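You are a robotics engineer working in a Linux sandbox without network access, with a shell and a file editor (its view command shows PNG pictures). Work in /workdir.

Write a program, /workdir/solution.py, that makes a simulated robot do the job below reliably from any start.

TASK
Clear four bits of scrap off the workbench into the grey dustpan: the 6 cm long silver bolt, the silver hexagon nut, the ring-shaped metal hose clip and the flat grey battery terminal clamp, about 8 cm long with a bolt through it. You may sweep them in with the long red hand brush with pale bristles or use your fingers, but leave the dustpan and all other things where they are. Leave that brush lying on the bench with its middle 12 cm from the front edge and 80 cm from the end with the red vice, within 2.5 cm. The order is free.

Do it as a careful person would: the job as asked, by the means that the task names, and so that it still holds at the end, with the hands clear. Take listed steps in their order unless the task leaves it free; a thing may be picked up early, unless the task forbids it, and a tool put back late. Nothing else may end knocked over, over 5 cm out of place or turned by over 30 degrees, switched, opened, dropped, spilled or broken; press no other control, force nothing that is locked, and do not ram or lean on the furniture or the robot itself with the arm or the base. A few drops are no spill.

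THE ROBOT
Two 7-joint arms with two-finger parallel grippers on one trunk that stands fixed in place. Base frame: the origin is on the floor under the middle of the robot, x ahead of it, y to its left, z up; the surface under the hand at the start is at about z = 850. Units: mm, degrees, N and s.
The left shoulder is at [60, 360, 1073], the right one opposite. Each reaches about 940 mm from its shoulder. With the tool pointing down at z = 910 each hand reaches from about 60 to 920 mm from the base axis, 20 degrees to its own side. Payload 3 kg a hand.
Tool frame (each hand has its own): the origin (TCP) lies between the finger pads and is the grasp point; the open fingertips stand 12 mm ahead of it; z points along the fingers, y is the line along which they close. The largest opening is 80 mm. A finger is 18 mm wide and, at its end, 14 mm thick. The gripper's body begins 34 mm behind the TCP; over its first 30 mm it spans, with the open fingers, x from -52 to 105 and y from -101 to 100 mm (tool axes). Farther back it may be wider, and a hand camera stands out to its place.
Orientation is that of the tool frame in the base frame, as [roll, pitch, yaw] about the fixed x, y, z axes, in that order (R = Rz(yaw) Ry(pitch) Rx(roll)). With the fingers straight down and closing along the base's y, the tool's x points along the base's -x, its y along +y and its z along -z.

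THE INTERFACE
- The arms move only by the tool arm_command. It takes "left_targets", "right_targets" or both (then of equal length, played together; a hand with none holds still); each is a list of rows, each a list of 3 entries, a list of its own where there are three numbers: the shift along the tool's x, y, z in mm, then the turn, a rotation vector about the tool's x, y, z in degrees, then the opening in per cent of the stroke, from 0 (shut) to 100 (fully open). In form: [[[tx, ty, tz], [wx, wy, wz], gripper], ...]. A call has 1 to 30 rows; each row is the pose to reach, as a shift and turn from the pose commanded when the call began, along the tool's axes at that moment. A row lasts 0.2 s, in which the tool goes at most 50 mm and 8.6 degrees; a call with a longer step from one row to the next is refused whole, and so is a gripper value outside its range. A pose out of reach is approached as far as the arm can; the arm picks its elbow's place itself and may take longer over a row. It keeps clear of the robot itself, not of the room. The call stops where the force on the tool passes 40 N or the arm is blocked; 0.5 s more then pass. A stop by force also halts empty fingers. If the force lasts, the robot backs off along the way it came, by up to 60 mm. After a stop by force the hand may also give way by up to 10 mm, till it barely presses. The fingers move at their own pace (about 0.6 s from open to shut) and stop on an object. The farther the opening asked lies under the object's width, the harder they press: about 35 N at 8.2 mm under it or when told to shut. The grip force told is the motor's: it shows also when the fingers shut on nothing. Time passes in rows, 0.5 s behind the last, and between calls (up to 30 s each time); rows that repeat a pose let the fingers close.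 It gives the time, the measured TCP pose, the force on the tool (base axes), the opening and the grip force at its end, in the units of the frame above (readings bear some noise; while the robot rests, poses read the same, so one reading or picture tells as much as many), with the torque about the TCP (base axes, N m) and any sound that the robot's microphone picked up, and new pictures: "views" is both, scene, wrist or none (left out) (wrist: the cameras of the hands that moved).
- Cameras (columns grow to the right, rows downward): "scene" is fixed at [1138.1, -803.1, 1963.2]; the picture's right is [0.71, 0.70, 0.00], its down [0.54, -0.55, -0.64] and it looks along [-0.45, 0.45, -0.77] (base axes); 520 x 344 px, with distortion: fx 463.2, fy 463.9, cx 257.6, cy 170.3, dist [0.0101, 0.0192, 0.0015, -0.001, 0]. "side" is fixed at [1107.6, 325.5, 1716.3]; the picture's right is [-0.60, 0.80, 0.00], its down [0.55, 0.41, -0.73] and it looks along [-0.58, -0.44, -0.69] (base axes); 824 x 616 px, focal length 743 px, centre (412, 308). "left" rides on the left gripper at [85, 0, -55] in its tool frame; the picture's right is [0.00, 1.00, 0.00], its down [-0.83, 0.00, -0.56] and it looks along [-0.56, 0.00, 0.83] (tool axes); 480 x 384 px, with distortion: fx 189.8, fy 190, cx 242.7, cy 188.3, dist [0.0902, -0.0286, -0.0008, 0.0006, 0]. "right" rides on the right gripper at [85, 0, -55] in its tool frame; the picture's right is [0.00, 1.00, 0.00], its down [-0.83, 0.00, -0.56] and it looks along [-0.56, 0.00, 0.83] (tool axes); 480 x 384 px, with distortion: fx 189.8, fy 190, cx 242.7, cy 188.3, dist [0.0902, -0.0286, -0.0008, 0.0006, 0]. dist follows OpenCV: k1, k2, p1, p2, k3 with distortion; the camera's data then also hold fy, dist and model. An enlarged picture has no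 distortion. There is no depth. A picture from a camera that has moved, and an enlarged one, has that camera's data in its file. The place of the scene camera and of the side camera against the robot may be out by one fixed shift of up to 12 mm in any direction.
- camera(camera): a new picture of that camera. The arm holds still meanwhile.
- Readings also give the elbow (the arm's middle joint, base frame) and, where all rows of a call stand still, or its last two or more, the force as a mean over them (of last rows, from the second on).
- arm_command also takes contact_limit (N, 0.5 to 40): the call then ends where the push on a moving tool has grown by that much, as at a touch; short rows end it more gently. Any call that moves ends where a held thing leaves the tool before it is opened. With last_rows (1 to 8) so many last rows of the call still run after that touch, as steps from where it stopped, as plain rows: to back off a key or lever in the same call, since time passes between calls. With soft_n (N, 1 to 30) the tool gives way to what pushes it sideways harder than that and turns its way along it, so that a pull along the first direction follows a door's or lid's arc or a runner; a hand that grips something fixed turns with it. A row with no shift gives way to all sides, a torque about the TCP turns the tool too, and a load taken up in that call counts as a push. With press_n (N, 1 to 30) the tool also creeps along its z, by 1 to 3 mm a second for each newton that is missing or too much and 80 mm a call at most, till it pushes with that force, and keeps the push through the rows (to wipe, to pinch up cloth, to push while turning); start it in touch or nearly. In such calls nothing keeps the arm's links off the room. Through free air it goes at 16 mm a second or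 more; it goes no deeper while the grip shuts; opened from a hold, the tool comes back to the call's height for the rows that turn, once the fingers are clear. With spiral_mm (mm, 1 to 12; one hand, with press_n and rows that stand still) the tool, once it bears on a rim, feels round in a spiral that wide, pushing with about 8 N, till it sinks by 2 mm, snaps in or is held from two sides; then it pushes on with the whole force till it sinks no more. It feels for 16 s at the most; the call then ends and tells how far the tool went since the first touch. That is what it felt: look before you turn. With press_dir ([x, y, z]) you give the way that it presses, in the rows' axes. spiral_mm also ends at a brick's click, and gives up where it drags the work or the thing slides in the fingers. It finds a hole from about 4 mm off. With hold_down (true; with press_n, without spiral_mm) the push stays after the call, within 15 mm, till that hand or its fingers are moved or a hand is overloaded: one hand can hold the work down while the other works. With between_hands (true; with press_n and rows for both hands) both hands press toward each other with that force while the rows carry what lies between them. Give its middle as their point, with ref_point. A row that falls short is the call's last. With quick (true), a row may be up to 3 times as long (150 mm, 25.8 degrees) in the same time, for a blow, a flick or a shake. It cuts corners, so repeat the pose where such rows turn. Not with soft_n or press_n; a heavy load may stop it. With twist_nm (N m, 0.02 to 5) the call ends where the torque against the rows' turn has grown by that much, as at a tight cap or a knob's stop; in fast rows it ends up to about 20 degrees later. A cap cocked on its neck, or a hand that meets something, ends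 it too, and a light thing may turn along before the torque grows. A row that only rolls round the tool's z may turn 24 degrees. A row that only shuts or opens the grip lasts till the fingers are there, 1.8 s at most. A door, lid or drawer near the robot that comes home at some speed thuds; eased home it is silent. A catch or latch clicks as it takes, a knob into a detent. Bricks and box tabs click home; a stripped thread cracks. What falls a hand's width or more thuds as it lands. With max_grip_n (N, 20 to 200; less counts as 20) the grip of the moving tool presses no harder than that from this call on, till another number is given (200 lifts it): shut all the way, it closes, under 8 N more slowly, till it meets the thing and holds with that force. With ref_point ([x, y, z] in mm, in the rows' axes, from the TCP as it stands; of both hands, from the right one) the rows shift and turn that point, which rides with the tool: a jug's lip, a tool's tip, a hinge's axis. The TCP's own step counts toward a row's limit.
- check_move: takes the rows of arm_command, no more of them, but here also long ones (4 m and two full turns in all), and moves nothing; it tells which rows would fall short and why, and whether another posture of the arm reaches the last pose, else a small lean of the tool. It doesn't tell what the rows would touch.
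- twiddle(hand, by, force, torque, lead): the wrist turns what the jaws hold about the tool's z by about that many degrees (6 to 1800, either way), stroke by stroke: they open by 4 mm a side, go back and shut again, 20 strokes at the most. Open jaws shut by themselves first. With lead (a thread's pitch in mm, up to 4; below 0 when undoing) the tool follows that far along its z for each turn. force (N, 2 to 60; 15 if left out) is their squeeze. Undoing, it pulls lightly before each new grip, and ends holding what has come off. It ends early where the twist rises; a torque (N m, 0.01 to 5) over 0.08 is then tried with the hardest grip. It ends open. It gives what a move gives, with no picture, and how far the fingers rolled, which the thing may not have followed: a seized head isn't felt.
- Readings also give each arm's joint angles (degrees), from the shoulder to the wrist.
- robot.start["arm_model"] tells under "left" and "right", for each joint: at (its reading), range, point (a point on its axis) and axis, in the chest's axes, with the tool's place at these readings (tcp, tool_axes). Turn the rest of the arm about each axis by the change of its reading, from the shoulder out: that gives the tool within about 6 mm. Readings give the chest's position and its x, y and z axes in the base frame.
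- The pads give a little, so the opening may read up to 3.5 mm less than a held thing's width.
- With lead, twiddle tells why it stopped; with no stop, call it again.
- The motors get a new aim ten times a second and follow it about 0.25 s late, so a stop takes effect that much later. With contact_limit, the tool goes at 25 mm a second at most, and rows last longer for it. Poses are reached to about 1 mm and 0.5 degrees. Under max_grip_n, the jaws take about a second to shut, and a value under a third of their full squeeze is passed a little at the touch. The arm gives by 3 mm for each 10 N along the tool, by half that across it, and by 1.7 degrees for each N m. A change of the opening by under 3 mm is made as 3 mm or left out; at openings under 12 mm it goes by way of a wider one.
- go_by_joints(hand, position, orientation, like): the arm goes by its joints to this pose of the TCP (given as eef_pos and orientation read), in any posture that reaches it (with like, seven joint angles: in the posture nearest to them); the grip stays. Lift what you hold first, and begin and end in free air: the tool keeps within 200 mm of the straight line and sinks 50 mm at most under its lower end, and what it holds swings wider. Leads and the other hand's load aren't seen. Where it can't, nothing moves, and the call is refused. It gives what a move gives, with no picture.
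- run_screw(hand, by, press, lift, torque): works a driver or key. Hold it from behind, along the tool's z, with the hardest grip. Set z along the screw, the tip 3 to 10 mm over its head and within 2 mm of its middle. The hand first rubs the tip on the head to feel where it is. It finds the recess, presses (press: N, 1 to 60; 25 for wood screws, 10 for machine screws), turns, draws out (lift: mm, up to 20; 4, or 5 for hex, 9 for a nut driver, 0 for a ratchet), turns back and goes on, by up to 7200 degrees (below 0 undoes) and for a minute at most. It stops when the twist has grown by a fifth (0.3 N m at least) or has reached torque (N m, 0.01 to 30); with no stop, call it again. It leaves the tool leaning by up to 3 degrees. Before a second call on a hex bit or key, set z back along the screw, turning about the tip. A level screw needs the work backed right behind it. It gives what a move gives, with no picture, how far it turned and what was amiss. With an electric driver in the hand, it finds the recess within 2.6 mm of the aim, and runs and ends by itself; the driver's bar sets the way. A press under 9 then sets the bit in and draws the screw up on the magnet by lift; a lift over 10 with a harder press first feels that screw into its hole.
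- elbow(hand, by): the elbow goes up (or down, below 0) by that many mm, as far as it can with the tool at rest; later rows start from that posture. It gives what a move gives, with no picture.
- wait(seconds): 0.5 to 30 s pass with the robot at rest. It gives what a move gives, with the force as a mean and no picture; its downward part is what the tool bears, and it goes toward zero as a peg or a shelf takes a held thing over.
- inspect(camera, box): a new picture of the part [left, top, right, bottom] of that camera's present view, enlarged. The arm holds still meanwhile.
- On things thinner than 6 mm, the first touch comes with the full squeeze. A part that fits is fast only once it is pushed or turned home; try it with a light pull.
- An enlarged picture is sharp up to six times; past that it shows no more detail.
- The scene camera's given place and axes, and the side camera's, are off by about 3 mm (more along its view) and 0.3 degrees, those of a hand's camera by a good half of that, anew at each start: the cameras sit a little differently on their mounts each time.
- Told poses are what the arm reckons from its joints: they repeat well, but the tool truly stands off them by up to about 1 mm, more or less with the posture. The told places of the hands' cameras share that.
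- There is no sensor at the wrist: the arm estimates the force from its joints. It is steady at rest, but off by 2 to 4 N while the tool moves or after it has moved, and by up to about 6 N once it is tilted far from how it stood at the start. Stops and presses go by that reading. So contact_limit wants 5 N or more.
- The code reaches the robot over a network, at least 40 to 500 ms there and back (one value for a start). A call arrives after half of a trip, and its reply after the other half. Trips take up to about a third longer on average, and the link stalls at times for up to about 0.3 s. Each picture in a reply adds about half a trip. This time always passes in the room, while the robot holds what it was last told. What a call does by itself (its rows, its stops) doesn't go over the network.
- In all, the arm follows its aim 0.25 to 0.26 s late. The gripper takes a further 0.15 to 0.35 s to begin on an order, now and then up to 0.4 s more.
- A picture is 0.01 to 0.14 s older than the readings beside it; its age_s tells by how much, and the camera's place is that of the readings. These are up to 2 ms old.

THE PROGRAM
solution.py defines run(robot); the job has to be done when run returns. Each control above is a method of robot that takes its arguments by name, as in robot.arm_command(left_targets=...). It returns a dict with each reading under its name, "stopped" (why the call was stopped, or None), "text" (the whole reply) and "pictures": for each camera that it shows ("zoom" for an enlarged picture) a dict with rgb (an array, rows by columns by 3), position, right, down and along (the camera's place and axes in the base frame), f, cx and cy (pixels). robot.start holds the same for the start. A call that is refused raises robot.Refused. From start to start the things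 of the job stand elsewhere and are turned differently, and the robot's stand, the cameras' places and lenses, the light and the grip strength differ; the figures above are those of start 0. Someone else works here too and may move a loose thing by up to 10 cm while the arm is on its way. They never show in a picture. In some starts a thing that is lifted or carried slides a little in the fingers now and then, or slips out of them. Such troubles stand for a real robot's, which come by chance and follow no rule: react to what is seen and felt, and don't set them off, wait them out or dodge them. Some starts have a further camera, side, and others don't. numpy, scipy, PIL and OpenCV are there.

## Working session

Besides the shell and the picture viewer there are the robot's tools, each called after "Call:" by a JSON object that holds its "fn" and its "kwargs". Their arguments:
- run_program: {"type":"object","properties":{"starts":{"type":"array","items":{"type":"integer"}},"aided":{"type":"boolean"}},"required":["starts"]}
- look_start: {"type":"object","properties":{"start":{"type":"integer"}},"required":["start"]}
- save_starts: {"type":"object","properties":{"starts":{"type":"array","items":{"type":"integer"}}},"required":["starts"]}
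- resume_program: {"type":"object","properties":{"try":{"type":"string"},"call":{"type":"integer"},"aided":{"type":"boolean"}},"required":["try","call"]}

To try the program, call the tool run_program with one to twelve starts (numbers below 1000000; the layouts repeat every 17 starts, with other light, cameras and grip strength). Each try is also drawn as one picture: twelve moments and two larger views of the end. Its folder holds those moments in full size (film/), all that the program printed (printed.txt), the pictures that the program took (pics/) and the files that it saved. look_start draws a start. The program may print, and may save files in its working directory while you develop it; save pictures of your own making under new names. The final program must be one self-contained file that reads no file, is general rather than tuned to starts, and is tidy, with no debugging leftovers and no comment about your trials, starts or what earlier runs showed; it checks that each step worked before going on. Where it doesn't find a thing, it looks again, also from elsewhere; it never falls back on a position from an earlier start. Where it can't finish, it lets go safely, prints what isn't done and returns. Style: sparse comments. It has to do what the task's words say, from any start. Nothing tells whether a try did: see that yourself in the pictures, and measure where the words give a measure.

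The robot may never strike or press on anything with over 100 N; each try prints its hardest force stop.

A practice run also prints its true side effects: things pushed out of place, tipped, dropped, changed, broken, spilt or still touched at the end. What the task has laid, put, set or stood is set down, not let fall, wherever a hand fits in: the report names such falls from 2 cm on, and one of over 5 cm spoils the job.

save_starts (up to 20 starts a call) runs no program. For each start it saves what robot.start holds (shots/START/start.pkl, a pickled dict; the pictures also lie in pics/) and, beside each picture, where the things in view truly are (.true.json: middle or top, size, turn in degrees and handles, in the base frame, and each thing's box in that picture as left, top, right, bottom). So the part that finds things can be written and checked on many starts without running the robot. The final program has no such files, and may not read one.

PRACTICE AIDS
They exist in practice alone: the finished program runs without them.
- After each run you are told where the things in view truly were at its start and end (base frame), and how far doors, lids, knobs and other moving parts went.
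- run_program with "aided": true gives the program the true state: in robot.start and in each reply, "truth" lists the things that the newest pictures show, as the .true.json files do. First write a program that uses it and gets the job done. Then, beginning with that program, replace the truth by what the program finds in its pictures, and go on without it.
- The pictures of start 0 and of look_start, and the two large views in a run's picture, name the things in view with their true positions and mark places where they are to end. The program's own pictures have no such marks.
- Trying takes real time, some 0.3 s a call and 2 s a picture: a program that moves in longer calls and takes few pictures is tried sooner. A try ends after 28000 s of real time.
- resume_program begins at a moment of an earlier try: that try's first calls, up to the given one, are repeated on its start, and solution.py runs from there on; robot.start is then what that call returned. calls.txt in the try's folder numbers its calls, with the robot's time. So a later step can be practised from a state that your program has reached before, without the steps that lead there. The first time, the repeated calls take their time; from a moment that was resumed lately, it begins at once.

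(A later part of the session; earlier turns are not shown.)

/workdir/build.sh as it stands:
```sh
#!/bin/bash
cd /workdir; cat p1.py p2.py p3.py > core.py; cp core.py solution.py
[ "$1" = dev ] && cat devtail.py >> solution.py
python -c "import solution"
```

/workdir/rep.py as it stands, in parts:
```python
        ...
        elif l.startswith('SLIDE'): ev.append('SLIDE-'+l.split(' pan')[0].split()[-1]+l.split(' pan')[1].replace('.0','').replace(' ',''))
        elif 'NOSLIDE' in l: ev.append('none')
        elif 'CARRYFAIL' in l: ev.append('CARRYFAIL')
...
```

```bash
cd /workdir && sed -i "s/        elif 'NOSLIDE' in l/        elif l.startswith(('PULL','DRAW')): ev.append(l[:4].lower())\n        elif 'TRUTH dustpan' in l: ev.append('PANMOVED')\n        elif 'NOSLIDE' in l/" rep.py && ./build.sh dev && cat exp3.py >> solution.py
```

```text
(no output)
```

Call:
{"fn": "run_program", "kwargs": {"starts": [0,2,7,8,12,21], "aided": true}}

```text
start 0: the program ran to its end; ended at 567 s after 214 calls; force stops 0; side effects: none; picture: runs/044_start0/film.png
truly, at the start (base frame, mm): bolt middle [562.0, -74.0, 859.0], turned 37.0 degrees; dustpan top [628.0, -447.0, 855.0], turned 89.0 degrees; nut middle [625.0, -57.0, 854.0], turned 137.0 degrees; hose clip middle [681.0, -177.0, 856.0], turned -139.0 degrees; battery terminal clamp middle [832.0, -358.0, 859.0], turned -98.0 degrees; hand brush middle [514.0, 218.0, 889.0], turned -90.0 degrees; cover bolt middle [770.0, 86.0, 884.0], turned -90.0 degrees; dustpan middle [627.0, -485.0, 882.0], turned 89.0 degrees; cover bolt middle [803.0, -34.0, 884.0], turned -90.0 degrees; plastic tag middle [780.0, 15.0, 851.0], turned -90.0 degrees; small washer middle [774.0, 210.0, 853.0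], turned -90.0 degrees; cover bolt middle [859.0, 175.0, 884.0], turned -90.0 degrees; black card end middle [815.0, 218.0, 853.0], turned to 0.0 degrees (shut 0.0, open 150.0); flywheel middle [891.0, 54.0, 875.0], turned -90.0 degrees; purple battery pack release button middle [873.0, 266.0, 895.0], slid to -0.0 (shut 0.0, open 3.0)
truly, at the end (base frame, mm): bolt middle [709.0, -423.0, 863.0], turned -93.0 degrees; dustpan top [627.0, -446.0, 855.0], turned 89.0 degrees; nut middle [563.0, -387.0, 858.0], turned 120.0 degrees; hose clip middle [645.0, -418.0, 860.0], turned -179.0 degrees; battery terminal clamp middle [562.0, -459.0, 860.0], turned 72.0 degrees; hand brush middle [581.0, 67.0, 889.0], turned -91.0 degrees; terminal clamp bolt middle [559.0, -479.0, 861.0], turned to -0.0 degrees (shut 0.0, open 720.0); vice jaw middle [470.0, 760.0, 920.0], slid to 0.0 (shut 0.0, open 80.0); dustpan middle [627.0, -484.0, 882.0], turned 89.0 degrees; vice screw bar middle [395.0, 760.0, 896.0], turned to 0.0 degrees (shut 0.0, open 200.0)
truly, parts that move: black card end turns from 0 (shut) to 150 (open) degrees: 0 at the start, 0 to 0 on the way, 0 at the end; purple battery pack release button slides from 0 (shut) to 3 (open) mm: -0 at the start, -0 to -0 on the way, -0 at the end; vice jaw slides from 0 (shut) to 80 (open) mm: 0 at the start, 0 to 0 on the way, 0 at the end; vice screw bar turns from 0 (shut) to 200 (open) degrees: 0 at the start, 0 to 0 on the way, 0 at the end; parts scale tare button slides from 0 (shut) to 2 (open) mm: -0 at the start, -0 to -0 on the way, -0 at the end; round cream release button slides from 0 (shut) to 4 (open) mm: -0 at the start, -0 to -0 on the way, -0 at the end; terminal clamp bolt turns from 0 (shut) to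 720 (open) degrees: -0 at the start, -0 to -0 on the way, -0 at the end; spare purple pack release button slides from 0 (shut) to 3 (open) mm: -0 at the start, -0 to -0 on the way, -0 at the end
Done: the scrap is in the dustpan and the brush is at its place.

start 2: the program ran to its end; ended at 652 s after 246 calls; force stops 0; side effects: none; picture: runs/044_start2/film.png
truly, at the start (base frame, mm): bolt middle [557.0, -57.0, 859.0], turned -166.0 degrees; dustpan top [540.0, -250.0, 855.0], turned 90.0 degrees; nut middle [619.0, -58.0, 854.0], turned 46.0 degrees; hose clip middle [510.0, 103.0, 856.0], turned 82.0 degrees; battery terminal clamp middle [782.0, -308.0, 859.0], turned -98.0 degrees; hand brush middle [593.0, 300.0, 889.0], turned -90.0 degrees; workbench top top [930.0, -70.0, 850.0], turned -90.0 degrees; small washer middle [724.0, 260.0, 853.0], turned -90.0 degrees; cover bolt middle [720.0, 136.0, 884.0], turned -90.0 degrees; purple battery pack release button middle [823.0, 316.0, 895.0], slid to -0.0 (shut 0.0, open 3.0); black card end middle [765.0, 268.0, 853.0], turned to 0.0 degrees (shut 0.0, open 150.0); cover bolt middle [809.0, 225.0, 884.0], turned -90.0 degrees; dustpan middle [540.0, -288.0, 882.0], turned 90.0 degrees; flattened wiper sleeve middle [831.0, 266.0, 853.0], turned -90.0 degrees; purple battery pack middle [869.0, 306.0, 878.0], turned -102.0 degrees; parts scale tare button middle [739.0, 520.0, 869.0], slid to -0.0 (shut 0.0, open 2.0)
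truly, at the end (base frame, mm): bolt middle [461.0, -224.0, 862.0], turned -87.0 degrees; dustpan top [540.0, -250.0, 855.0], turned 90.0 degrees; nut middle [508.0, -209.0, 858.0], turned 95.0 degrees; hose clip middle [571.0, -215.0, 860.0], turned 1.0 degrees; battery terminal clamp middle [636.0, -277.0, 860.0], turned -70.0 degrees; hand brush middle [528.0, 121.0, 889.0], turned -90.0 degrees; vice jaw middle [420.0, 810.0, 920.0], slid to 0.0 (shut 0.0, open 80.0); spare purple pack release button middle [753.0, -552.0, 892.0], slid to -0.0 (shut 0.0, open 3.0); parts scale tare button middle [739.0, 520.0, 869.0], slid to -0.0 (shut 0.0, open 2.0)
truly, parts that move: purple battery pack release button slides from 0 (shut) to 3 (open) mm: -0 at the start, -0 to -0 on the way, -0 at the end; black card end turns from 0 (shut) to 150 (open) degrees: 0 at the start, 0 to 0 on the way, 0 at the end; parts scale tare button slides from 0 (shut) to 2 (open) mm: -0 at the start, -0 to -0 on the way, -0 at the end; vice jaw slides from 0 (shut) to 80 (open) mm: 0 at the start, 0 to 0 on the way, 0 at the end; spare purple pack release button slides from 0 (shut) to 3 (open) mm: -0 at the start, -0 to -0 on the way, -0 at the end; vice screw bar turns from 0 (shut) to 200 (open) degrees: 0 at the start, 0 to 0 on the way, 0 at the end; round cream release button slides from 0 (shut) to 4 (open) mm: -0 at the start, -0 to -0 on the way, -0 at the end; terminal clamp bolt turns from 0 (shut) to 720 (open) degrees: -0 at the start, -0 to -0 on the way, 0 at the end
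Done: the scrap is in the dustpan and the brush is at its place.

start 7: the program ran to its end; ended at 486 s after 190 calls; force stops 0; side effects: none; picture: runs/044_start7/film.png
truly, at the start (base frame, mm): bolt middle [548.0, -38.0, 859.0], turned 117.0 degrees; dustpan top [521.0, -344.0, 855.0], turned 100.0 degrees; nut middle [500.0, 11.0, 854.0], turned -90.0 degrees; hose clip middle [640.0, 158.0, 856.0], turned 85.0 degrees; battery terminal clamp middle [782.0, -308.0, 859.0], turned -98.0 degrees; hand brush middle [483.0, 304.0, 889.0], turned -90.0 degrees; workbench top top [930.0, -70.0, 850.0], turned -90.0 degrees; dustpan middle [527.0, -381.0, 882.0], turned 100.0 degrees; cover bolt middle [720.0, 136.0, 884.0], turned -90.0 degrees; small washer middle [724.0, 260.0, 853.0], turned -90.0 degrees; plastic tag middle [731.0, -169.0, 851.0], turned -90.0 degrees; cover bolt middle [809.0, 225.0, 884.0], turned -90.0 degrees; purple battery pack release button middle [823.0, 316.0, 895.0], slid to -0.0 (shut 0.0, open 3.0); black card end middle [765.0, 268.0, 853.0], turned to 0.0 degrees (shut 0.0, open 150.0); terminal clamp bolt middle [781.0, -288.0, 861.0], turned to -0.0 degrees (shut 0.0, open 720.0); flattened wiper sleeve middle [830.0, 266.0, 853.0], turned -90.0 degrees
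truly, at the end (base frame, mm): bolt middle [574.0, -290.0, 863.0], turned 114.0 degrees; dustpan top [521.0, -344.0, 855.0], turned 100.0 degrees; nut middle [550.0, -349.0, 858.0], turned -125.0 degrees; hose clip middle [527.0, -308.0, 860.0], turned 19.0 degrees; battery terminal clamp middle [455.0, -362.0, 860.0], turned 82.0 degrees; hand brush middle [529.0, 122.0, 889.0], turned -90.0 degrees; workbench top top [930.0, -70.0, 850.0], turned -90.0 degrees; terminal clamp bolt middle [456.0, -383.0, 861.0], turned to -0.0 degrees (shut 0.0, open 720.0); dustpan middle [527.0, -381.0, 882.0], turned 100.0 degrees; vice jaw middle [420.0, 810.0, 920.0], slid to 0.0 (shut 0.0, open 80.0); spare purple pack release button middle [753.0, -552.0, 892.0], slid to -0.0 (shut 0.0, open 3.0); parts scale tare button middle [739.0, 520.0, 869.0], slid to -0.0 (shut 0.0, open 2.0); vice screw bar middle [345.0, 810.0, 896.0], turned to 0.0 degrees (shut 0.0, open 200.0)
truly, parts that move: purple battery pack release button slides from 0 (shut) to 3 (open) mm: -0 at the start, -0 to -0 on the way, -0 at the end; black card end turns from 0 (shut) to 150 (open) degrees: 0 at the start, 0 to 0 on the way, 0 at the end; terminal clamp bolt turns from 0 (shut) to 720 (open) degrees: -0 at the start, -0 to -0 on the way, -0 at the end; vice jaw slides from 0 (shut) to 80 (open) mm: 0 at the start, 0 to 0 on the way, 0 at the end; parts scale tare button slides from 0 (shut) to 2 (open) mm: -0 at the start, -0 to -0 on the way, -0 at the end; vice screw bar turns from 0 (shut) to 200 (open) degrees: 0 at the start, 0 to 0 on the way, 0 at the end; spare purple pack release button slides from 0 (shut) to 3 (open) mm: -0 at the start, -0 to -0 on the way, -0 at the end; round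 cream release button slides from 0 (shut) to 4 (open) mm: -0 at the start, -0 to -0 on the way, -0 at the end
Done: the scrap is in the dustpan and the brush is at its place.

start 8: the program ran to its end; ended at 644 s after 217 calls; force stops 0; side effects: none; picture: runs/044_start8/film.png
truly, at the start (base frame, mm): bolt middle [535.0, 69.0, 859.0], turned -134.0 degrees; dustpan top [563.0, -212.0, 855.0], turned 90.0 degrees; nut middle [551.0, 147.0, 854.0], turned 173.0 degrees; hose clip middle [570.0, -27.0, 856.0], turned 65.0 degrees; battery terminal clamp middle [782.0, -258.0, 859.0], turned -98.0 degrees; hand brush middle [638.0, 351.0, 889.0], turned -90.0 degrees; dustpan middle [563.0, -250.0, 882.0], turned 90.0 degrees; cover bolt middle [720.0, 186.0, 884.0], turned -90.0 degrees; small washer middle [724.0, 310.0, 853.0], turned -90.0 degrees; plastic tag middle [731.0, -119.0, 851.0], turned -90.0 degrees; round cream release button middle [824.0, -236.0, 900.0], slid to -0.0 (shut 0.0, open 4.0); black card end middle [765.0, 318.0, 853.0], turned to 0.0 degrees (shut 0.0, open 150.0); terminal clamp bolt middle [781.0, -238.0, 861.0], turned to -0.0 degrees (shut 0.0, open 720.0); cover bolt middle [809.0, 275.0, 884.0], turned -90.0 degrees; red box flap middle [777.0, -240.0, 851.0], turned -90.0 degrees; pressure plate middle [836.0, -61.0, 894.0], turned -90.0 degrees
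truly, at the end (base frame, mm): bolt middle [574.0, -222.0, 861.0], turned -78.0 degrees; dustpan top [562.0, -212.0, 855.0], turned 90.0 degrees; nut middle [479.0, -188.0, 858.0], turned 179.0 degrees; hose clip middle [624.0, -193.0, 860.0], turned 19.0 degrees; battery terminal clamp middle [531.0, -205.0, 860.0], turned -96.0 degrees; hand brush middle [529.0, 165.0, 889.0], turned -90.0 degrees; spare purple pack release button middle [753.0, -502.0, 892.0], slid to -0.0 (shut 0.0, open 3.0); parts scale tare button middle [739.0, 570.0, 869.0], slid to -0.0 (shut 0.0, open 2.0)
truly, parts that move: round cream release button slides from 0 (shut) to 4 (open) mm: -0 at the start, -0 to -0 on the way, -0 at the end; black card end turns from 0 (shut) to 150 (open) degrees: 0 at the start, 0 to 0 on the way, 0 at the end; terminal clamp bolt turns from 0 (shut) to 720 (open) degrees: -0 at the start, -0 to -0 on the way, 0 at the end; purple battery pack release button slides from 0 (shut) to 3 (open) mm: -0 at the start, -0 to -0 on the way, -0 at the end; spare purple pack release button slides from 0 (shut) to 3 (open) mm: -0 at the start, -0 to -0 on the way, -0 at the end; parts scale tare button slides from 0 (shut) to 2 (open) mm: -0 at the start, -0 to -0 on the way, -0 at the end; vice jaw slides from 0 (shut) to 80 (open) mm: 0 at the start, 0 to 0 on the way, 0 at the end; vice screw bar turns from 0 (shut) to 200 (open) degrees: 0 at the start, 0 to 0 on the way, 0 at the end
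Done: the scrap is in the dustpan and the brush is at its place.

start 12: the program ran to its end; ended at 1230 s after 546 calls; force stops 0; side effects: none; picture: runs/044_start12/film.png
truly, at the start (base frame, mm): bolt middle [494.0, -65.0, 859.0], turned -144.0 degrees; dustpan top [563.0, -394.0, 855.0], turned 102.0 degrees; nut middle [507.0, 18.0, 854.0], turned -143.0 degrees; hose clip middle [573.0, 46.0, 856.0], turned 26.0 degrees; battery terminal clamp middle [832.0, -358.0, 859.0], turned -98.0 degrees; hand brush middle [679.0, 286.0, 889.0], turned -90.0 degrees; workbench top top [980.0, -120.0, 850.0], turned -90.0 degrees; dustpan middle [571.0, -431.0, 882.0], turned 102.0 degrees; cover bolt middle [770.0, 86.0, 884.0], turned -90.0 degrees; small washer middle [774.0, 210.0, 853.0], turned -90.0 degrees; black card end middle [815.0, 218.0, 853.0], turned to 0.0 degrees (shut 0.0, open 150.0); plastic tag middle [781.0, -219.0, 851.0], turned -90.0 degrees; cover bolt middle [859.0, 175.0, 884.0], turned -90.0 degrees; plastic tag middle [780.0, 15.0, 851.0], turned -90.0 degrees; purple battery pack release button middle [873.0, 266.0, 895.0], slid to -0.0 (shut 0.0, open 3.0); cover bolt middle [803.0, -34.0, 884.0], turned -90.0 degrees
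truly, at the end (base frame, mm): bolt middle [636.0, -355.0, 863.0], turned -79.0 degrees; dustpan top [563.0, -394.0, 855.0], turned 102.0 degrees; nut middle [478.0, -371.0, 858.0], turned 162.0 degrees; hose clip middle [571.0, -314.0, 862.0], turned 52.0 degrees; battery terminal clamp middle [511.0, -413.0, 860.0], turned 78.0 degrees; hand brush middle [581.0, 66.0, 889.0], turned -90.0 degrees; workbench top top [980.0, -120.0, 850.0], turned -90.0 degrees; terminal clamp bolt middle [511.0, -433.0, 861.0], turned to -0.0 degrees (shut 0.0, open 720.0); dustpan middle [571.0, -431.0, 882.0], turned 102.0 degrees; vice jaw middle [470.0, 760.0, 920.0], slid to 0.0 (shut 0.0, open 80.0); vice screw bar middle [395.0, 760.0, 896.0], turned to 0.0 degrees (shut 0.0, open 200.0)
truly, parts that move: black card end turns from 0 (shut) to 150 (open) degrees: 0 at the start, 0 to 0 on the way, 0 at the end; purple battery pack release button slides from 0 (shut) to 3 (open) mm: -0 at the start, -0 to -0 on the way, -0 at the end; vice jaw slides from 0 (shut) to 80 (open) mm: 0 at the start, 0 to 0 on the way, 0 at the end; vice screw bar turns from 0 (shut) to 200 (open) degrees: 0 at the start, 0 to 0 on the way, 0 at the end; parts scale tare button slides from 0 (shut) to 2 (open) mm: -0 at the start, -0 to -0 on the way, -0 at the end; round cream release button slides from 0 (shut) to 4 (open) mm: -0 at the start, -0 to -0 on the way, -0 at the end; terminal clamp bolt turns from 0 (shut) to 720 (open) degrees: -0 at the start, -0 to -0 on the way, -0 at the end; spare purple pack release button slides from 0 (shut) to 3 (open) mm: -0 at the start, -0 to -0 on the way, -0 at the end
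Not done: the hose clip was not found

start 21: the program ran to its end; ended at 620 s after 224 calls; force stops 0; side effects: none; picture: runs/044_start21/film.png
truly, at the start (base frame, mm): bolt middle [446.0, 122.0, 859.0], turned -10.0 degrees; dustpan top [560.0, -250.0, 855.0], turned -90.0 degrees; nut middle [584.0, 47.0, 854.0], turned 158.0 degrees; hose clip middle [532.0, 120.0, 856.0], turned 13.0 degrees; battery terminal clamp middle [782.0, -258.0, 859.0], turned -98.0 degrees; hand brush middle [472.0, 347.0, 889.0], turned -90.0 degrees; workbench top top [930.0, -20.0, 850.0], turned -90.0 degrees; cover bolt middle [720.0, 186.0, 884.0], turned -90.0 degrees; dustpan middle [560.0, -212.0, 882.0], turned -90.0 degrees; small washer middle [724.0, 310.0, 853.0], turned -90.0 degrees; cover bolt middle [809.0, 275.0, 884.0], turned -90.0 degrees; round cream release button middle [824.0, -236.0, 900.0], slid to -0.0 (shut 0.0, open 4.0); black card end middle [765.0, 318.0, 853.0], turned to 0.0 degrees (shut 0.0, open 150.0); purple battery pack release button middle [823.0, 366.0, 895.0], slid to -0.0 (shut 0.0, open 3.0); terminal clamp bolt middle [781.0, -238.0, 861.0], turned to -0.0 degrees (shut 0.0, open 720.0); red box flap middle [777.0, -240.0, 851.0], turned -90.0 degrees
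truly, at the end (base frame, mm): bolt middle [541.0, -239.0, 859.0], turned -83.0 degrees; dustpan top [564.0, -257.0, 855.0], turned -89.0 degrees; nut middle [487.0, -206.0, 857.0], turned 131.0 degrees; hose clip middle [525.0, -141.0, 856.0], turned 0.0 degrees; battery terminal clamp middle [572.0, -297.0, 861.0], turned -159.0 degrees; hand brush middle [531.0, 169.0, 889.0], turned -90.0 degrees; workbench top top [930.0, -20.0, 850.0], turned -90.0 degrees; spare purple pack release button middle [753.0, -502.0, 892.0], slid to -0.0 (shut 0.0, open 3.0); parts scale tare button middle [739.0, 570.0, 869.0], slid to -0.0 (shut 0.0, open 2.0); terminal clamp bolt middle [589.0, -286.0, 862.0], turned to 0.0 degrees (shut 0.0, open 720.0)
truly, parts that move: round cream release button slides from 0 (shut) to 4 (open) mm: -0 at the start, -0 to -0 on the way, -0 at the end; black card end turns from 0 (shut) to 150 (open) degrees: 0 at the start, 0 to 0 on the way, 0 at the end; purple battery pack release button slides from 0 (shut) to 3 (open) mm: -0 at the start, -0 to -0 on the way, -0 at the end; terminal clamp bolt turns from 0 (shut) to 720 (open) degrees: -0 at the start, -0 to -0 on the way, 0 at the end; parts scale tare button slides from 0 (shut) to 2 (open) mm: -0 at the start, -0 to -0 on the way, -0 at the end; vice jaw slides from 0 (shut) to 80 (open) mm: 0 at the start, 0 to 0 on the way, 0 at the end; vice screw bar turns from 0 (shut) to 200 (open) degrees: 0 at the start, 0 to 0 on the way, 0 at the end; spare purple pack release button slides from 0 (shut) to 3 (open) mm: -0 at the start, -0 to -0 on the way, -0 at the end
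Not done: the hose clip is not in the dustpan
```

```bash
cd /workdir && python rep.py 044
```

```text
0 looks 67 clamp/r:9p15 DROP [ 94 -66] h36 clamp/r:13p15 bolt/r:5 DROP [376  63] h17 bolt/r:5 clip/r:9 DROP [100  -8] h23 clip/r:8 nut/r:5 DROP [120  79] h20 SLIDE-nut[118,78] draw brush/l:3 cpu 190
2 looks 82 clamp/r:9p15 DROP [   2 -107] h69 bolt/r:4 FAIL bolt/r:5 slip DROP [87 72] h24 bolt/r:5 clip/l:7 slip DROP [122 -19] h23 clip/l:7 nut/r:6 DROP [110  13] h28 nut/r:20p30 brush/l:4 cpu 202
7 looks 57 clamp/r:9p15 DROP [112 -25] h26 clamp/r:13p15 bolt/r:5 DROP [ 78 -67] h24 clip/r:8 DROP [103   3] h31 nut/r:8 slip DROP [106 -35] h29 nut/r:7 clip/r:16 brush/l:3 cpu 160
8 looks 61 clamp/r:12 DROP [  -7 -161] h64 bolt/r:5 DROP [146  73] h24 clip/r:5 DROP [100 -50] h23 nut/l:3 DROP [304  27] h13 nut/l:3 clip/r:12 clamp/r:26p15 SLIDE-bolt[148,96] draw SLIDE-bolt[125,68] none bolt/r:27p-15 brush/l:4 cpu 211
12 looks 233 clamp/r:9p15 DROP [55 45] h22 bolt/r:4 DROP [320 -59] h18 <38 bolt 0.70 MISS> <40 bolt 0.68 MISS> bolt/r:4 nut/r:4 DROP [171 -22] h18 clip/r:8 DROP [121 -21] h24 <52 clip 0.91 MISS> <53 clip 0.98 MISS> <54 clip 0.75 MISS> <97 clip 0.90 MISS> <98 clip 0.91 MISS> NOTFOUND ['hose clip'] nut/r:5 touch brush/l:4 <146 clip 0.94 MISS> <147 clip 1.00 MISS> <151 clip 0.74 MISS> <195 clip 0.98 MISS> <196 clip 0.88 MISS> NOTFOUND ['hose clip'] cpu 281
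21 looks 77 clamp/r:8p15 DROP [70 99] h69 bolt/l:8 DROP [ 21 -58] h48 clip/l:7 DROP [-92 -58] h80 nut/l:4 DROP [-19 -73] h63 SLIDE-clamp[45,102] draw <37 bolt 0.42 MISS> SLIDE-clip[-89,-59] pull PANMOVED SLIDE-clip[-85,-36] none SLIDE-clip[-85,-36] none SLIDE-clip[-84,-36] none SLIDE-clip[-84,-36] none SLIDE-clip[-85,-36] none brush/l:3 cpu 231
```

```bash
cd /workdir && ls && wc -l p1.py p2.py p3.py && cat build.sh && cat p1.py
```

```text
aided1.py
avg.py
boltc.pkl
build.sh
chk020.py
cmap.py
collect.py
core.py
cover.py
cyc.py
devtail.py
ds.py
ed.py
ends_last10.png
ends_last3.png
ev.py
ev2.py
ev3.py
ev4.py
ev5.py
ev_events.py
exp1.py
exp2.py
exp3.py
exp4.py
exp5.py
exp6.py
exp7.py
explore_head.py
geo.py
inpan.py
layouts.py
mont.py
nutedge.py
nutedge2.py
ob.py
old
p1.py
p2.py
p3.py
pics
plantest.py
rel.py
rel2.py
rep.py
rollchk.py
runs
shots
show.py
slidetest.py
solution.py
st1.py
st2.py
start0
truth.py
v1.py
v2.py
v3.py
v4.py
v5.py
vision.py
  323 p1.py
  252 p2.py
  437 p3.py
 1012 total
#!/bin/bash
cd /workdir; cat p1.py p2.py p3.py > core.py; cp core.py solution.py
[ "$1" = dev ] && cat devtail.py >> solution.py
python -c "import solution"
"""Put four bits of scrap into the dustpan and lay the hand brush at its place.

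Units are mm and degrees in the base frame. A pose is [x, y, z, yaw, pitch];
with yaw and pitch 0 the fingers point down and the hand camera is on the robot's side.
"""
from dataclasses import dataclass, replace
from functools import cache
from itertools import combinations, product

import cv2
import numpy as np
from scipy import fft, ndimage, optimize
from scipy.spatial.transform import Rotation

BENCH = 850.0
STRIP = 290  # depth of the clear blue strip along the bench's front
MATS = 3.0  # thickness of the mats and card behind the strip
PAN_FLOOR = 3.5
BRUSH_FROM_FRONT, BRUSH_FROM_END = 120, 800


def wrap(angle):
    return (angle + 180) % 360 - 180


def turn(angle):
    c, s = np.cos(np.radians(angle)), np.sin(np.radians(angle))
    return np.array([[c, -s], [s, c]])


def distance(a, b):
    return np.hypot(a[0] - b[0], a[1] - b[1])


# Shapes

def line(*corners, z, step=1.0):
    """Outline points [x, y, outward normal, foot, top] along a counter-clockwise chain of corners."""
    points = []
    for a, b in zip(np.array(corners[:-1], float), np.array(corners[1:], float)):
        count = max(1, round(distance(a, b) / step))
        normal = np.degrees(np.arctan2(*(b - a)[::-1])) - 90
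        points += [[*(a + (b - a) * (k + 0.5) / count), normal, *np.broadcast_to(z, 2)] for k in range(count)]
    return points


def arc(x, y, radius, first=0, last=360, *, z, step=1.0):
    return [[*([x, y] + turn(a) @ [radius, 0]), a, *np.broadcast_to(z, 2)]
            for a in np.arange(first, last, np.degrees(step / radius))]


def both_sides(points):
    return points + [[x, -y, -normal, foot, top] for x, y, normal, foot, top in points]


@dataclass
class Hold:
    """A way to grip a thing, in its own frame."""
    point: tuple
    direction: float
    width: float
    cost: float = 0
    skews: tuple = (0,)  # the closing fingers turn the thing straight
    heights: tuple = (1.5,)  # of the fingertips over its foot
    lean: float = 0  # of the hand, toward the thing's +x


@dataclass(eq=False)
class Shape:
    name: str
    outline: list  # parts that must all show
    blocks: list  # the room it takes: x from, x to, y from, y to, height and, if it overhangs, its underside
    holds: list
    sure: tuple  # the least score that counts as a sighting, on the bench and on the pan's grey
    res: float
    yaws: range
    crests: tuple = ()  # where a fingertip can bear on it: x, y, height
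    sides: tuple = (1,)
    thread: float = 0
    red: bool = False
    toppled: 'Shape' = None  # its other way of resting


NUT = Shape(
    'nut',
    [line(*[turn(a) @ [9.7, 0] for a in range(0, 361, 60)], z=8), arc(0, 0, 4.25, z=8, step=0.7)],
    [(-9, 9, -9, 9, 8)],
    [Hold((0, 0), a, 17, skews=(0, -20, 20)) for a in (30, 90, 150)],
    sure=(0.74, 0.66), res=0.5, yaws=range(0, 60, 10), crests=((0, 0, 8), (4, 0, 8), (-2, 3.5, 8), (-2, -3.5, 8)))
NUT.toppled = replace(
    NUT,
    outline=[line(turn(a) @ corner, turn(a) @ end, z=17, step=0.7)
             for corner, end in (((-4.2, -3.7), (4.2, -3.7)), ((4.8, -3), (4.8, 3))) for a in (0, 180)],
    blocks=[(-10, 10, -4, 4, 17)], holds=[Hold((0, 0), 90, 9, skews=(0, -20, 20), heights=(3, 7))],
    sure=(0.79, 0.79), yaws=range(0, 180, 10), crests=((0, 0, 17),))
CLIP = Shape(
    'hose clip',
    [arc(0, 0, 20.5, z=10), line((-8, -21), (-8, -28), (8, -28), (8.5, -26.5), (14.5, -26.5), (14.5, -22), z=10)],
    [(-21, 21, -14, 14, 10), (-15, 15, -28, 21, 12)],
    [Hold((0, 0), a, 41, abs(a) / 30, heights=(1.5, 4)) for a in range(-30, 31, 15)]
    + [Hold((0, -4), 90, 49, 3)]
    + [Hold(turn(a) @ [19.5, 0], a, 3, 7, heights=(1.5, 5.5)) for a in range(-30, 211, 15)],
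    sure=(0.6, 0.48), res=0.5, yaws=range(0, 360, 8), sides=(1, -1))
BOLT = Shape(
    'bolt',
    [line((-19, -4.4), (27, -4.4), z=7), line((27, 4.4), (-19, 4.4), z=7), line((28.5, -3), (28.5, 3), z=7),
     line((-29, 6), (-29, -6), z=13) + both_sides(line((-22.5, 5), (-22.5, 8), z=13))],
    [(-29, -22, -10, 10, 18), (-22, 29, -5, 5, 13)],
    [Hold((x, 0), 90, 9, cost, skews=(0, -20, 20, -35, 35)) for x, cost in ((-6, 0), (8, 2))]
    + [Hold((0, 0), 0, 57, 4)],
    sure=(0.4, 0.23), res=1.0, yaws=range(0, 360, 5), crests=((-8, 0, 12), (5, 0, 11), (18, 0, 10)), thread=1.5)
RING, ARM = (0, 12.5), (7.5, 12.5)
CLAMP = Shape(
    'battery terminal clamp',
    [arc(-1.5, -1, 6.8, z=12.5),
     arc(-1.5, -1, 12.3, -140, -15, z=RING) + arc(-1.5, -1, 12.3, 45, 115, z=RING),
     line((12, -2.8), (35, -6.4), z=ARM) + arc(35.5, -2, 4.4, -98, 82, z=ARM) + line((36, 2.4), (10, 6.4), z=ARM),
     line((-8, 9.2), (-34, 13), z=ARM) + arc(-34.5, 8.6, 4.4, 82, 262, z=ARM)
     + line((-22.5, -8), (-22.5, -21), (-15, -21), (-15, -10), z=7.5)],
    [(-40, 12, -14, 14, 13), (12, 40, -8, 7, 13), (-24, -14, -22, -14, 13)],
    [Hold((24, -2), 82, 12, skews=(0, -25, 25), heights=(2.5, 6), lean=15),
     Hold((-1, -1), 82, 25, 2, heights=(2.5, 6))],
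    sure=(0.5, 0.45), res=0.8, yaws=range(0, 360, 4), crests=((-1, -1, 12.5),), sides=(1, -1))
PAN = Shape(
    'dustpan',
    [line((171, -119), (171, 119), z=1, step=4), line((125, -112), (125, 112), z=1, step=4),
     both_sides(line((-42, 0), (-42, 120), (10, 121), z=48, step=4) + line((35, 121), (65, 121), z=36, step=4)
                + line((125, 121), (170, 121), z=1, step=4)),
     both_sides(line((-50, 12.5), (-160, 12.5), z=55, step=4) + arc(-159, 0, 12, 90, 180, z=55, step=4))],
    [(-44, -32, -124, 124, 50), (-172, -38, -14, 14, 64, 34), (119, 135, -120, 120, 7)]
    + [(x, end, y - 4, y + 4, min(50, 52 - x / 3))
       for x, end in zip((-40, 15, 25, 35, 50, 80, 120), (15, 25, 35, 50, 80, 120, 160)) for y in (-120, 120)],
    [], sure=(0.53, 0.53), res=2.0, yaws=range(0, 360, 3))
HEAD = (142, 0), (142, 12), (95, 17.5), (-19, 17.5), (-19, 11)
HANDLE = (-23, 10.5), (-134, 11.5), (-142, 4), (-142, 0)
BRUSH = Shape(
    'brush',
    [both_sides(line(*HEAD, z=58, step=3)), both_sides(line(*HANDLE, z=68, step=3))],
    [(-20, 142, -19, 19, 65), (-16, 142, -26, 26, 25), (-142, 8, -12, 12, 78)],
    [Hold((x, 0), 90, 36, abs(x - 40) / 20, heights=(37, 45, 51)) for x in (30, 40, 60)],
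    sure=(0.52, 0.52), res=2.0, yaws=range(0, 360, 2), red=True)
BRUSH.toppled = replace(
    BRUSH,
    outline=[both_sides(line(*HEAD, z=10, step=3)), both_sides(line(*HANDLE, z=12, step=3))],
    blocks=[(-20, 142, -26, 26, 72), (-142, -20, -12, 12, 26)],
    holds=[Hold((x, 0), 90, 22, abs(x - 40) / 20, heights=(34, 42)) for x in (20, 40, 60)])
SCRAP = NUT, CLIP, BOLT, CLAMP


@dataclass
class Thing:
    shape: Shape
    xy: np.ndarray
    yaw: float
    base: float = BENCH
    side: int = 1  # -1 when it lies upside down
    score: float = 0

    def frame(self):
        return turn(self.yaw) * [1, self.side]

    def to_base(self, points):
        return np.asarray(points) @ self.frame().T + self.xy

    def to_own(self, points):
        return (points - self.xy) @ self.frame()


# Seeing

def project(pic, points):
    rays = points - pic['position']
    depth = np.maximum(rays @ pic['along'], 1)
    x, y = (np.clip(rays @ pic[axis] / depth, -1.6, 1.6) for axis in ('right', 'down'))
    k1, k2, p1, p2, k3 = pic.get('dist', np.zeros(5))
    r2 = x * x + y * y
    k = 1 + r2 * (k1 + r2 * (k2 + r2 * k3))
    x, y = x * k + 2 * p1 * x * y + p2 * (r2 + 2 * x * x), y * k + p1 * (r2 + 2 * y * y) + 2 * p2 * x * y
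    return pic['cx'] + pic['f'] * x, pic['cy'] + pic.get('fy', pic['f']) * y


def blur(image, sigma):
    if np.iscomplexobj(image):
        return blur(image.real, sigma) + 1j * blur(image.imag, sigma)
    return cv2.GaussianBlur(np.ascontiguousarray(image), (0, 0), sigma)


def grid(corner, size, res):
    return corner + res * np.moveaxis(np.indices(size), 0, -1)


def top_view(pic, points, z, res):
    """The picture's colours at a grid of points on the plane at z, and which of them it covers."""
    points = np.dstack([points, np.full(points.shape[:2], z)])
    u, v = project(pic, points)
    pixels = res * pic['f'] / np.linalg.norm(pic['position'] - points.mean((0, 1)))
    rgb = blur(pic['rgb'].astype('f4'), 0.45 * pixels)
    view = cv2.remap(rgb, u.astype('f4'), v.astype('f4'), cv2.INTER_CUBIC, borderMode=cv2.BORDER_REPLICATE)
    return view.clip(0, 255), (u > 2) & (v > 2) & (u < rgb.shape[1] - 3) & (v < rgb.shape[0] - 3)


def paint_edge(pic, xs, ys, axis, sign):
    """Where the bench's blue paint begins (sign 1) or ends (sign -1) along an axis, or None."""
    corner = np.array([xs[0], ys[0]])
    view, seen = top_view(pic, grid(corner, (int(np.ptp(xs)), int(np.ptp(ys))), 1.0), BENCH, 1.0)
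    blue = sign * np.median((view[..., 2] - view[..., 0]) / (view[..., 2] + view[..., 0] + 20), 1 - axis)
    covered = ndimage.minimum_filter1d(seen.mean(1 - axis), 25, mode='constant') > 0.8
    step = 30 * ndimage.gaussian_filter1d(blue, 12, order=1) * covered
    if step.max() < 0.08:
        return None
    near = np.abs(np.arange(len(step)) - step.argmax()) < 10
    return corner[axis] + np.where(near, ndimage.gaussian_filter1d(blue, 2, order=1), -1).argmax()


def tall_points(pics, centre, half, res=1.5):
    """Points on whatever stands well above the bench, from the heights at which the pictures agree."""
    eye, levels = pics[0]['position'], BENCH + np.arange(0, 100, 3)
    rays = (grid(centre - half, [int(2 * half / res)] * 2, res) - eye[:2]) / (eye[2] - BENCH)
    agreement = []
    for z in levels:
        details = []
        for pic in pics:
            view, seen = top_view(pic, eye[:2] + rays * (eye[2] - z), z, res)
            detail = np.log(view + 20) - blur(np.log(view + 20), 2)
            details.append(detail * (seen / np.sqrt(blur((detail ** 2).sum(-1), 2) + 1e-3))[..., None])
        agreement.append(np.min([blur((a * b).sum(-1), 2) for a, b in combinations(details, 2)], 0))
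    z = levels[np.argmax(agreement, 0)]
    smooth = ndimage.morphological_gradient(z, 3) < 10
    patches, _ = ndimage.label(smooth & (np.max(agreement, 0) > 0.6) & (z > BENCH + 22))
    large = (patches > 0) & (np.bincount(patches.ravel())[patches] > 70)
    return np.dstack([eye[:2] + rays * (eye[2] - z[..., None]), z])[large]


def edge_field(view, seen, red):
    """Crisp edges as complex numbers: twice the normal's angle, and a strength that levels off at 1."""
    if red:
        detail = 255 * np.clip((view[..., 0] - view[..., 1:].max(-1)) / (view[..., 0] + 20), 0, 0.45)
    else:
        light = 130 * np.log(view + 30)
        detail = blur(light, 0.6) - 0.7 * blur(light, 3.0)
    gx, gy = (np.atleast_3d(cv2.Sobel(detail, cv2.CV_32F, *order)) / 8 for order in ((0, 1), (1, 0)))
    edges = blur(((gx + 1j * gy) ** 2).mean(-1), 0.7)
    noise = 30 if red else 8 * np.percentile(np.abs(edges[seen]), 25) + 5
    return blur(edges / (np.abs(edges) + noise) * seen, 1.0).astype('c8')


def thread_score(pic, thing):
    """How clearly the shank shows a thread of the shape's pitch, from 0 to 1."""
    view, _ = top_view(pic, thing.to_base(grid([-19, -3], (184, 25), 0.25)), thing.base + 8, 0.25)
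    light = np.log(view[..., 0].T + 30)
    power = (np.abs(np.fft.rfft((light - light.mean(1, keepdims=True)) * np.hanning(184), 1024)) ** 2).mean(0)
    off = np.abs(np.fft.rfftfreq(1024, 0.25) * thing.shape.thread - 1)
    peak = power[off < 0.1].max()
    return peak / (peak + 5 * np.median(power[off < 0.45]) + 1e-6)


class Matcher:
    """Fits a shape's outline to the edges in a rectangle of the bench."""

    def __init__(self, pic, shape, centre, half, base):
        self.pic, self.shape, self.centre, self.base = pic, shape, np.array(centre, float), base
        self.edges = np.vstack(shape.outline)
        self.part = np.repeat(np.arange(len(shape.outline)), [len(part) for part in shape.outline])
        self.count = np.bincount(self.part)
        self.share = np.sqrt(self.count) / np.sqrt(self.count).sum()
        self.rim = int(np.hypot(*self.edges[:, :2].T).max() / shape.res) + 4
        self.size = [fft.next_fast_len(2 * int(h / shape.res + self.rim)) for h in half]
        self.corner = self.centre - shape.res * np.array(self.size) / 2
        self.fields = {}
        for z in np.unique(self.edges[:, 3:]):
            view, seen = top_view(pic, grid(self.corner, self.size, shape.res), base + z, shape.res)
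            self.fields[z] = edge_field(view, seen, shape.red) if seen.any() else np.zeros(self.size, 'c8')

    def placed(self, thing):
        """The outline's offsets in cells, its doubled normals and the heights at which the camera sees it."""
        normal = np.exp(1j * np.radians(thing.side * self.edges[:, 2] + thing.yaw))
        facing = (normal * complex(*(self.pic['position'][:2] - thing.xy)).conjugate()).real > 0
        return (self.edges[:, :2] @ thing.frame().T / self.shape.res, normal ** 2,
                np.where(facing, self.edges[:, 3], self.edges[:, 4]))

    def part_scores(self, thing):
        offsets, normals, level = self.placed(thing)
        cells = offsets + (thing.xy - self.corner) / self.shape.res
        found = np.zeros(len(cells), complex)
        for z, field in self.fields.items():
            found[level == z] = ndimage.map_coordinates(field, cells[level == z].T, order=1)
        return np.bincount(self.part, (found * normals.conj()).real) / self.count

    def candidates(self, side):
        spectra = {z: fft.fft2(field) for z, field in self.fields.items()}
        weights = (self.share / self.count)[self.part]
        best, best_yaw = np.full(self.size, -1, 'f4'), np.zeros(self.size)
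        for yaw in self.shape.yaws:
            offsets, normals, level = self.placed(Thing(self.shape, self.centre, yaw, side=side))
            total = 0
            for z, spectrum in spectra.items():
                template = np.zeros(self.size, 'c8')
                np.add.at(template, tuple(offsets[level == z].round().astype(int).T), (weights * normals)[level == z])
                total = total + spectrum * fft.fft2(template).conj()
            score = fft.ifft2(total).real
            best_yaw[score > best] = yaw
            best = np.maximum(best, score)
        inner = np.s_[self.rim:-self.rim, self.rim:-self.rim]
        peaks = np.argwhere((best == ndimage.maximum_filter(best, 15))[inner]) + self.rim
        return [Thing(self.shape, self.corner + self.shape.res * cell, best_yaw[tuple(cell)], self.base, side)
                for cell in peaks[np.argsort(-best[tuple(peaks.T)])[:5]]]

    def refine(self, thing):
        def moved(by):
            return replace(thing, xy=thing.xy + by[:2], yaw=wrap(thing.yaw + by[2]))

        simplex = np.vstack([np.zeros(3), np.diag([self.shape.res, self.shape.res, self.shape.yaws.step / 2])])
        fit = moved(optimize.minimize(
            lambda by: -self.part_scores(moved(by)) @ self.share, simplex[0], method='Nelder-Mead',
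            options=dict(initial_simplex=simplex, xatol=0.1, fatol=0.002)).x)
        fit.score = np.exp(np.log(np.maximum(self.part_scores(fit), 0.02)).mean())
        if self.shape.thread:
            fit.score *= thread_score(self.pic, fit)
        return fit

    def best(self):
        fits = [self.refine(thing) for side in self.shape.sides for thing in self.candidates(side)]
        return max(fits, key=lambda fit: fit.score, default=Thing(self.shape, self.centre, 0))
```

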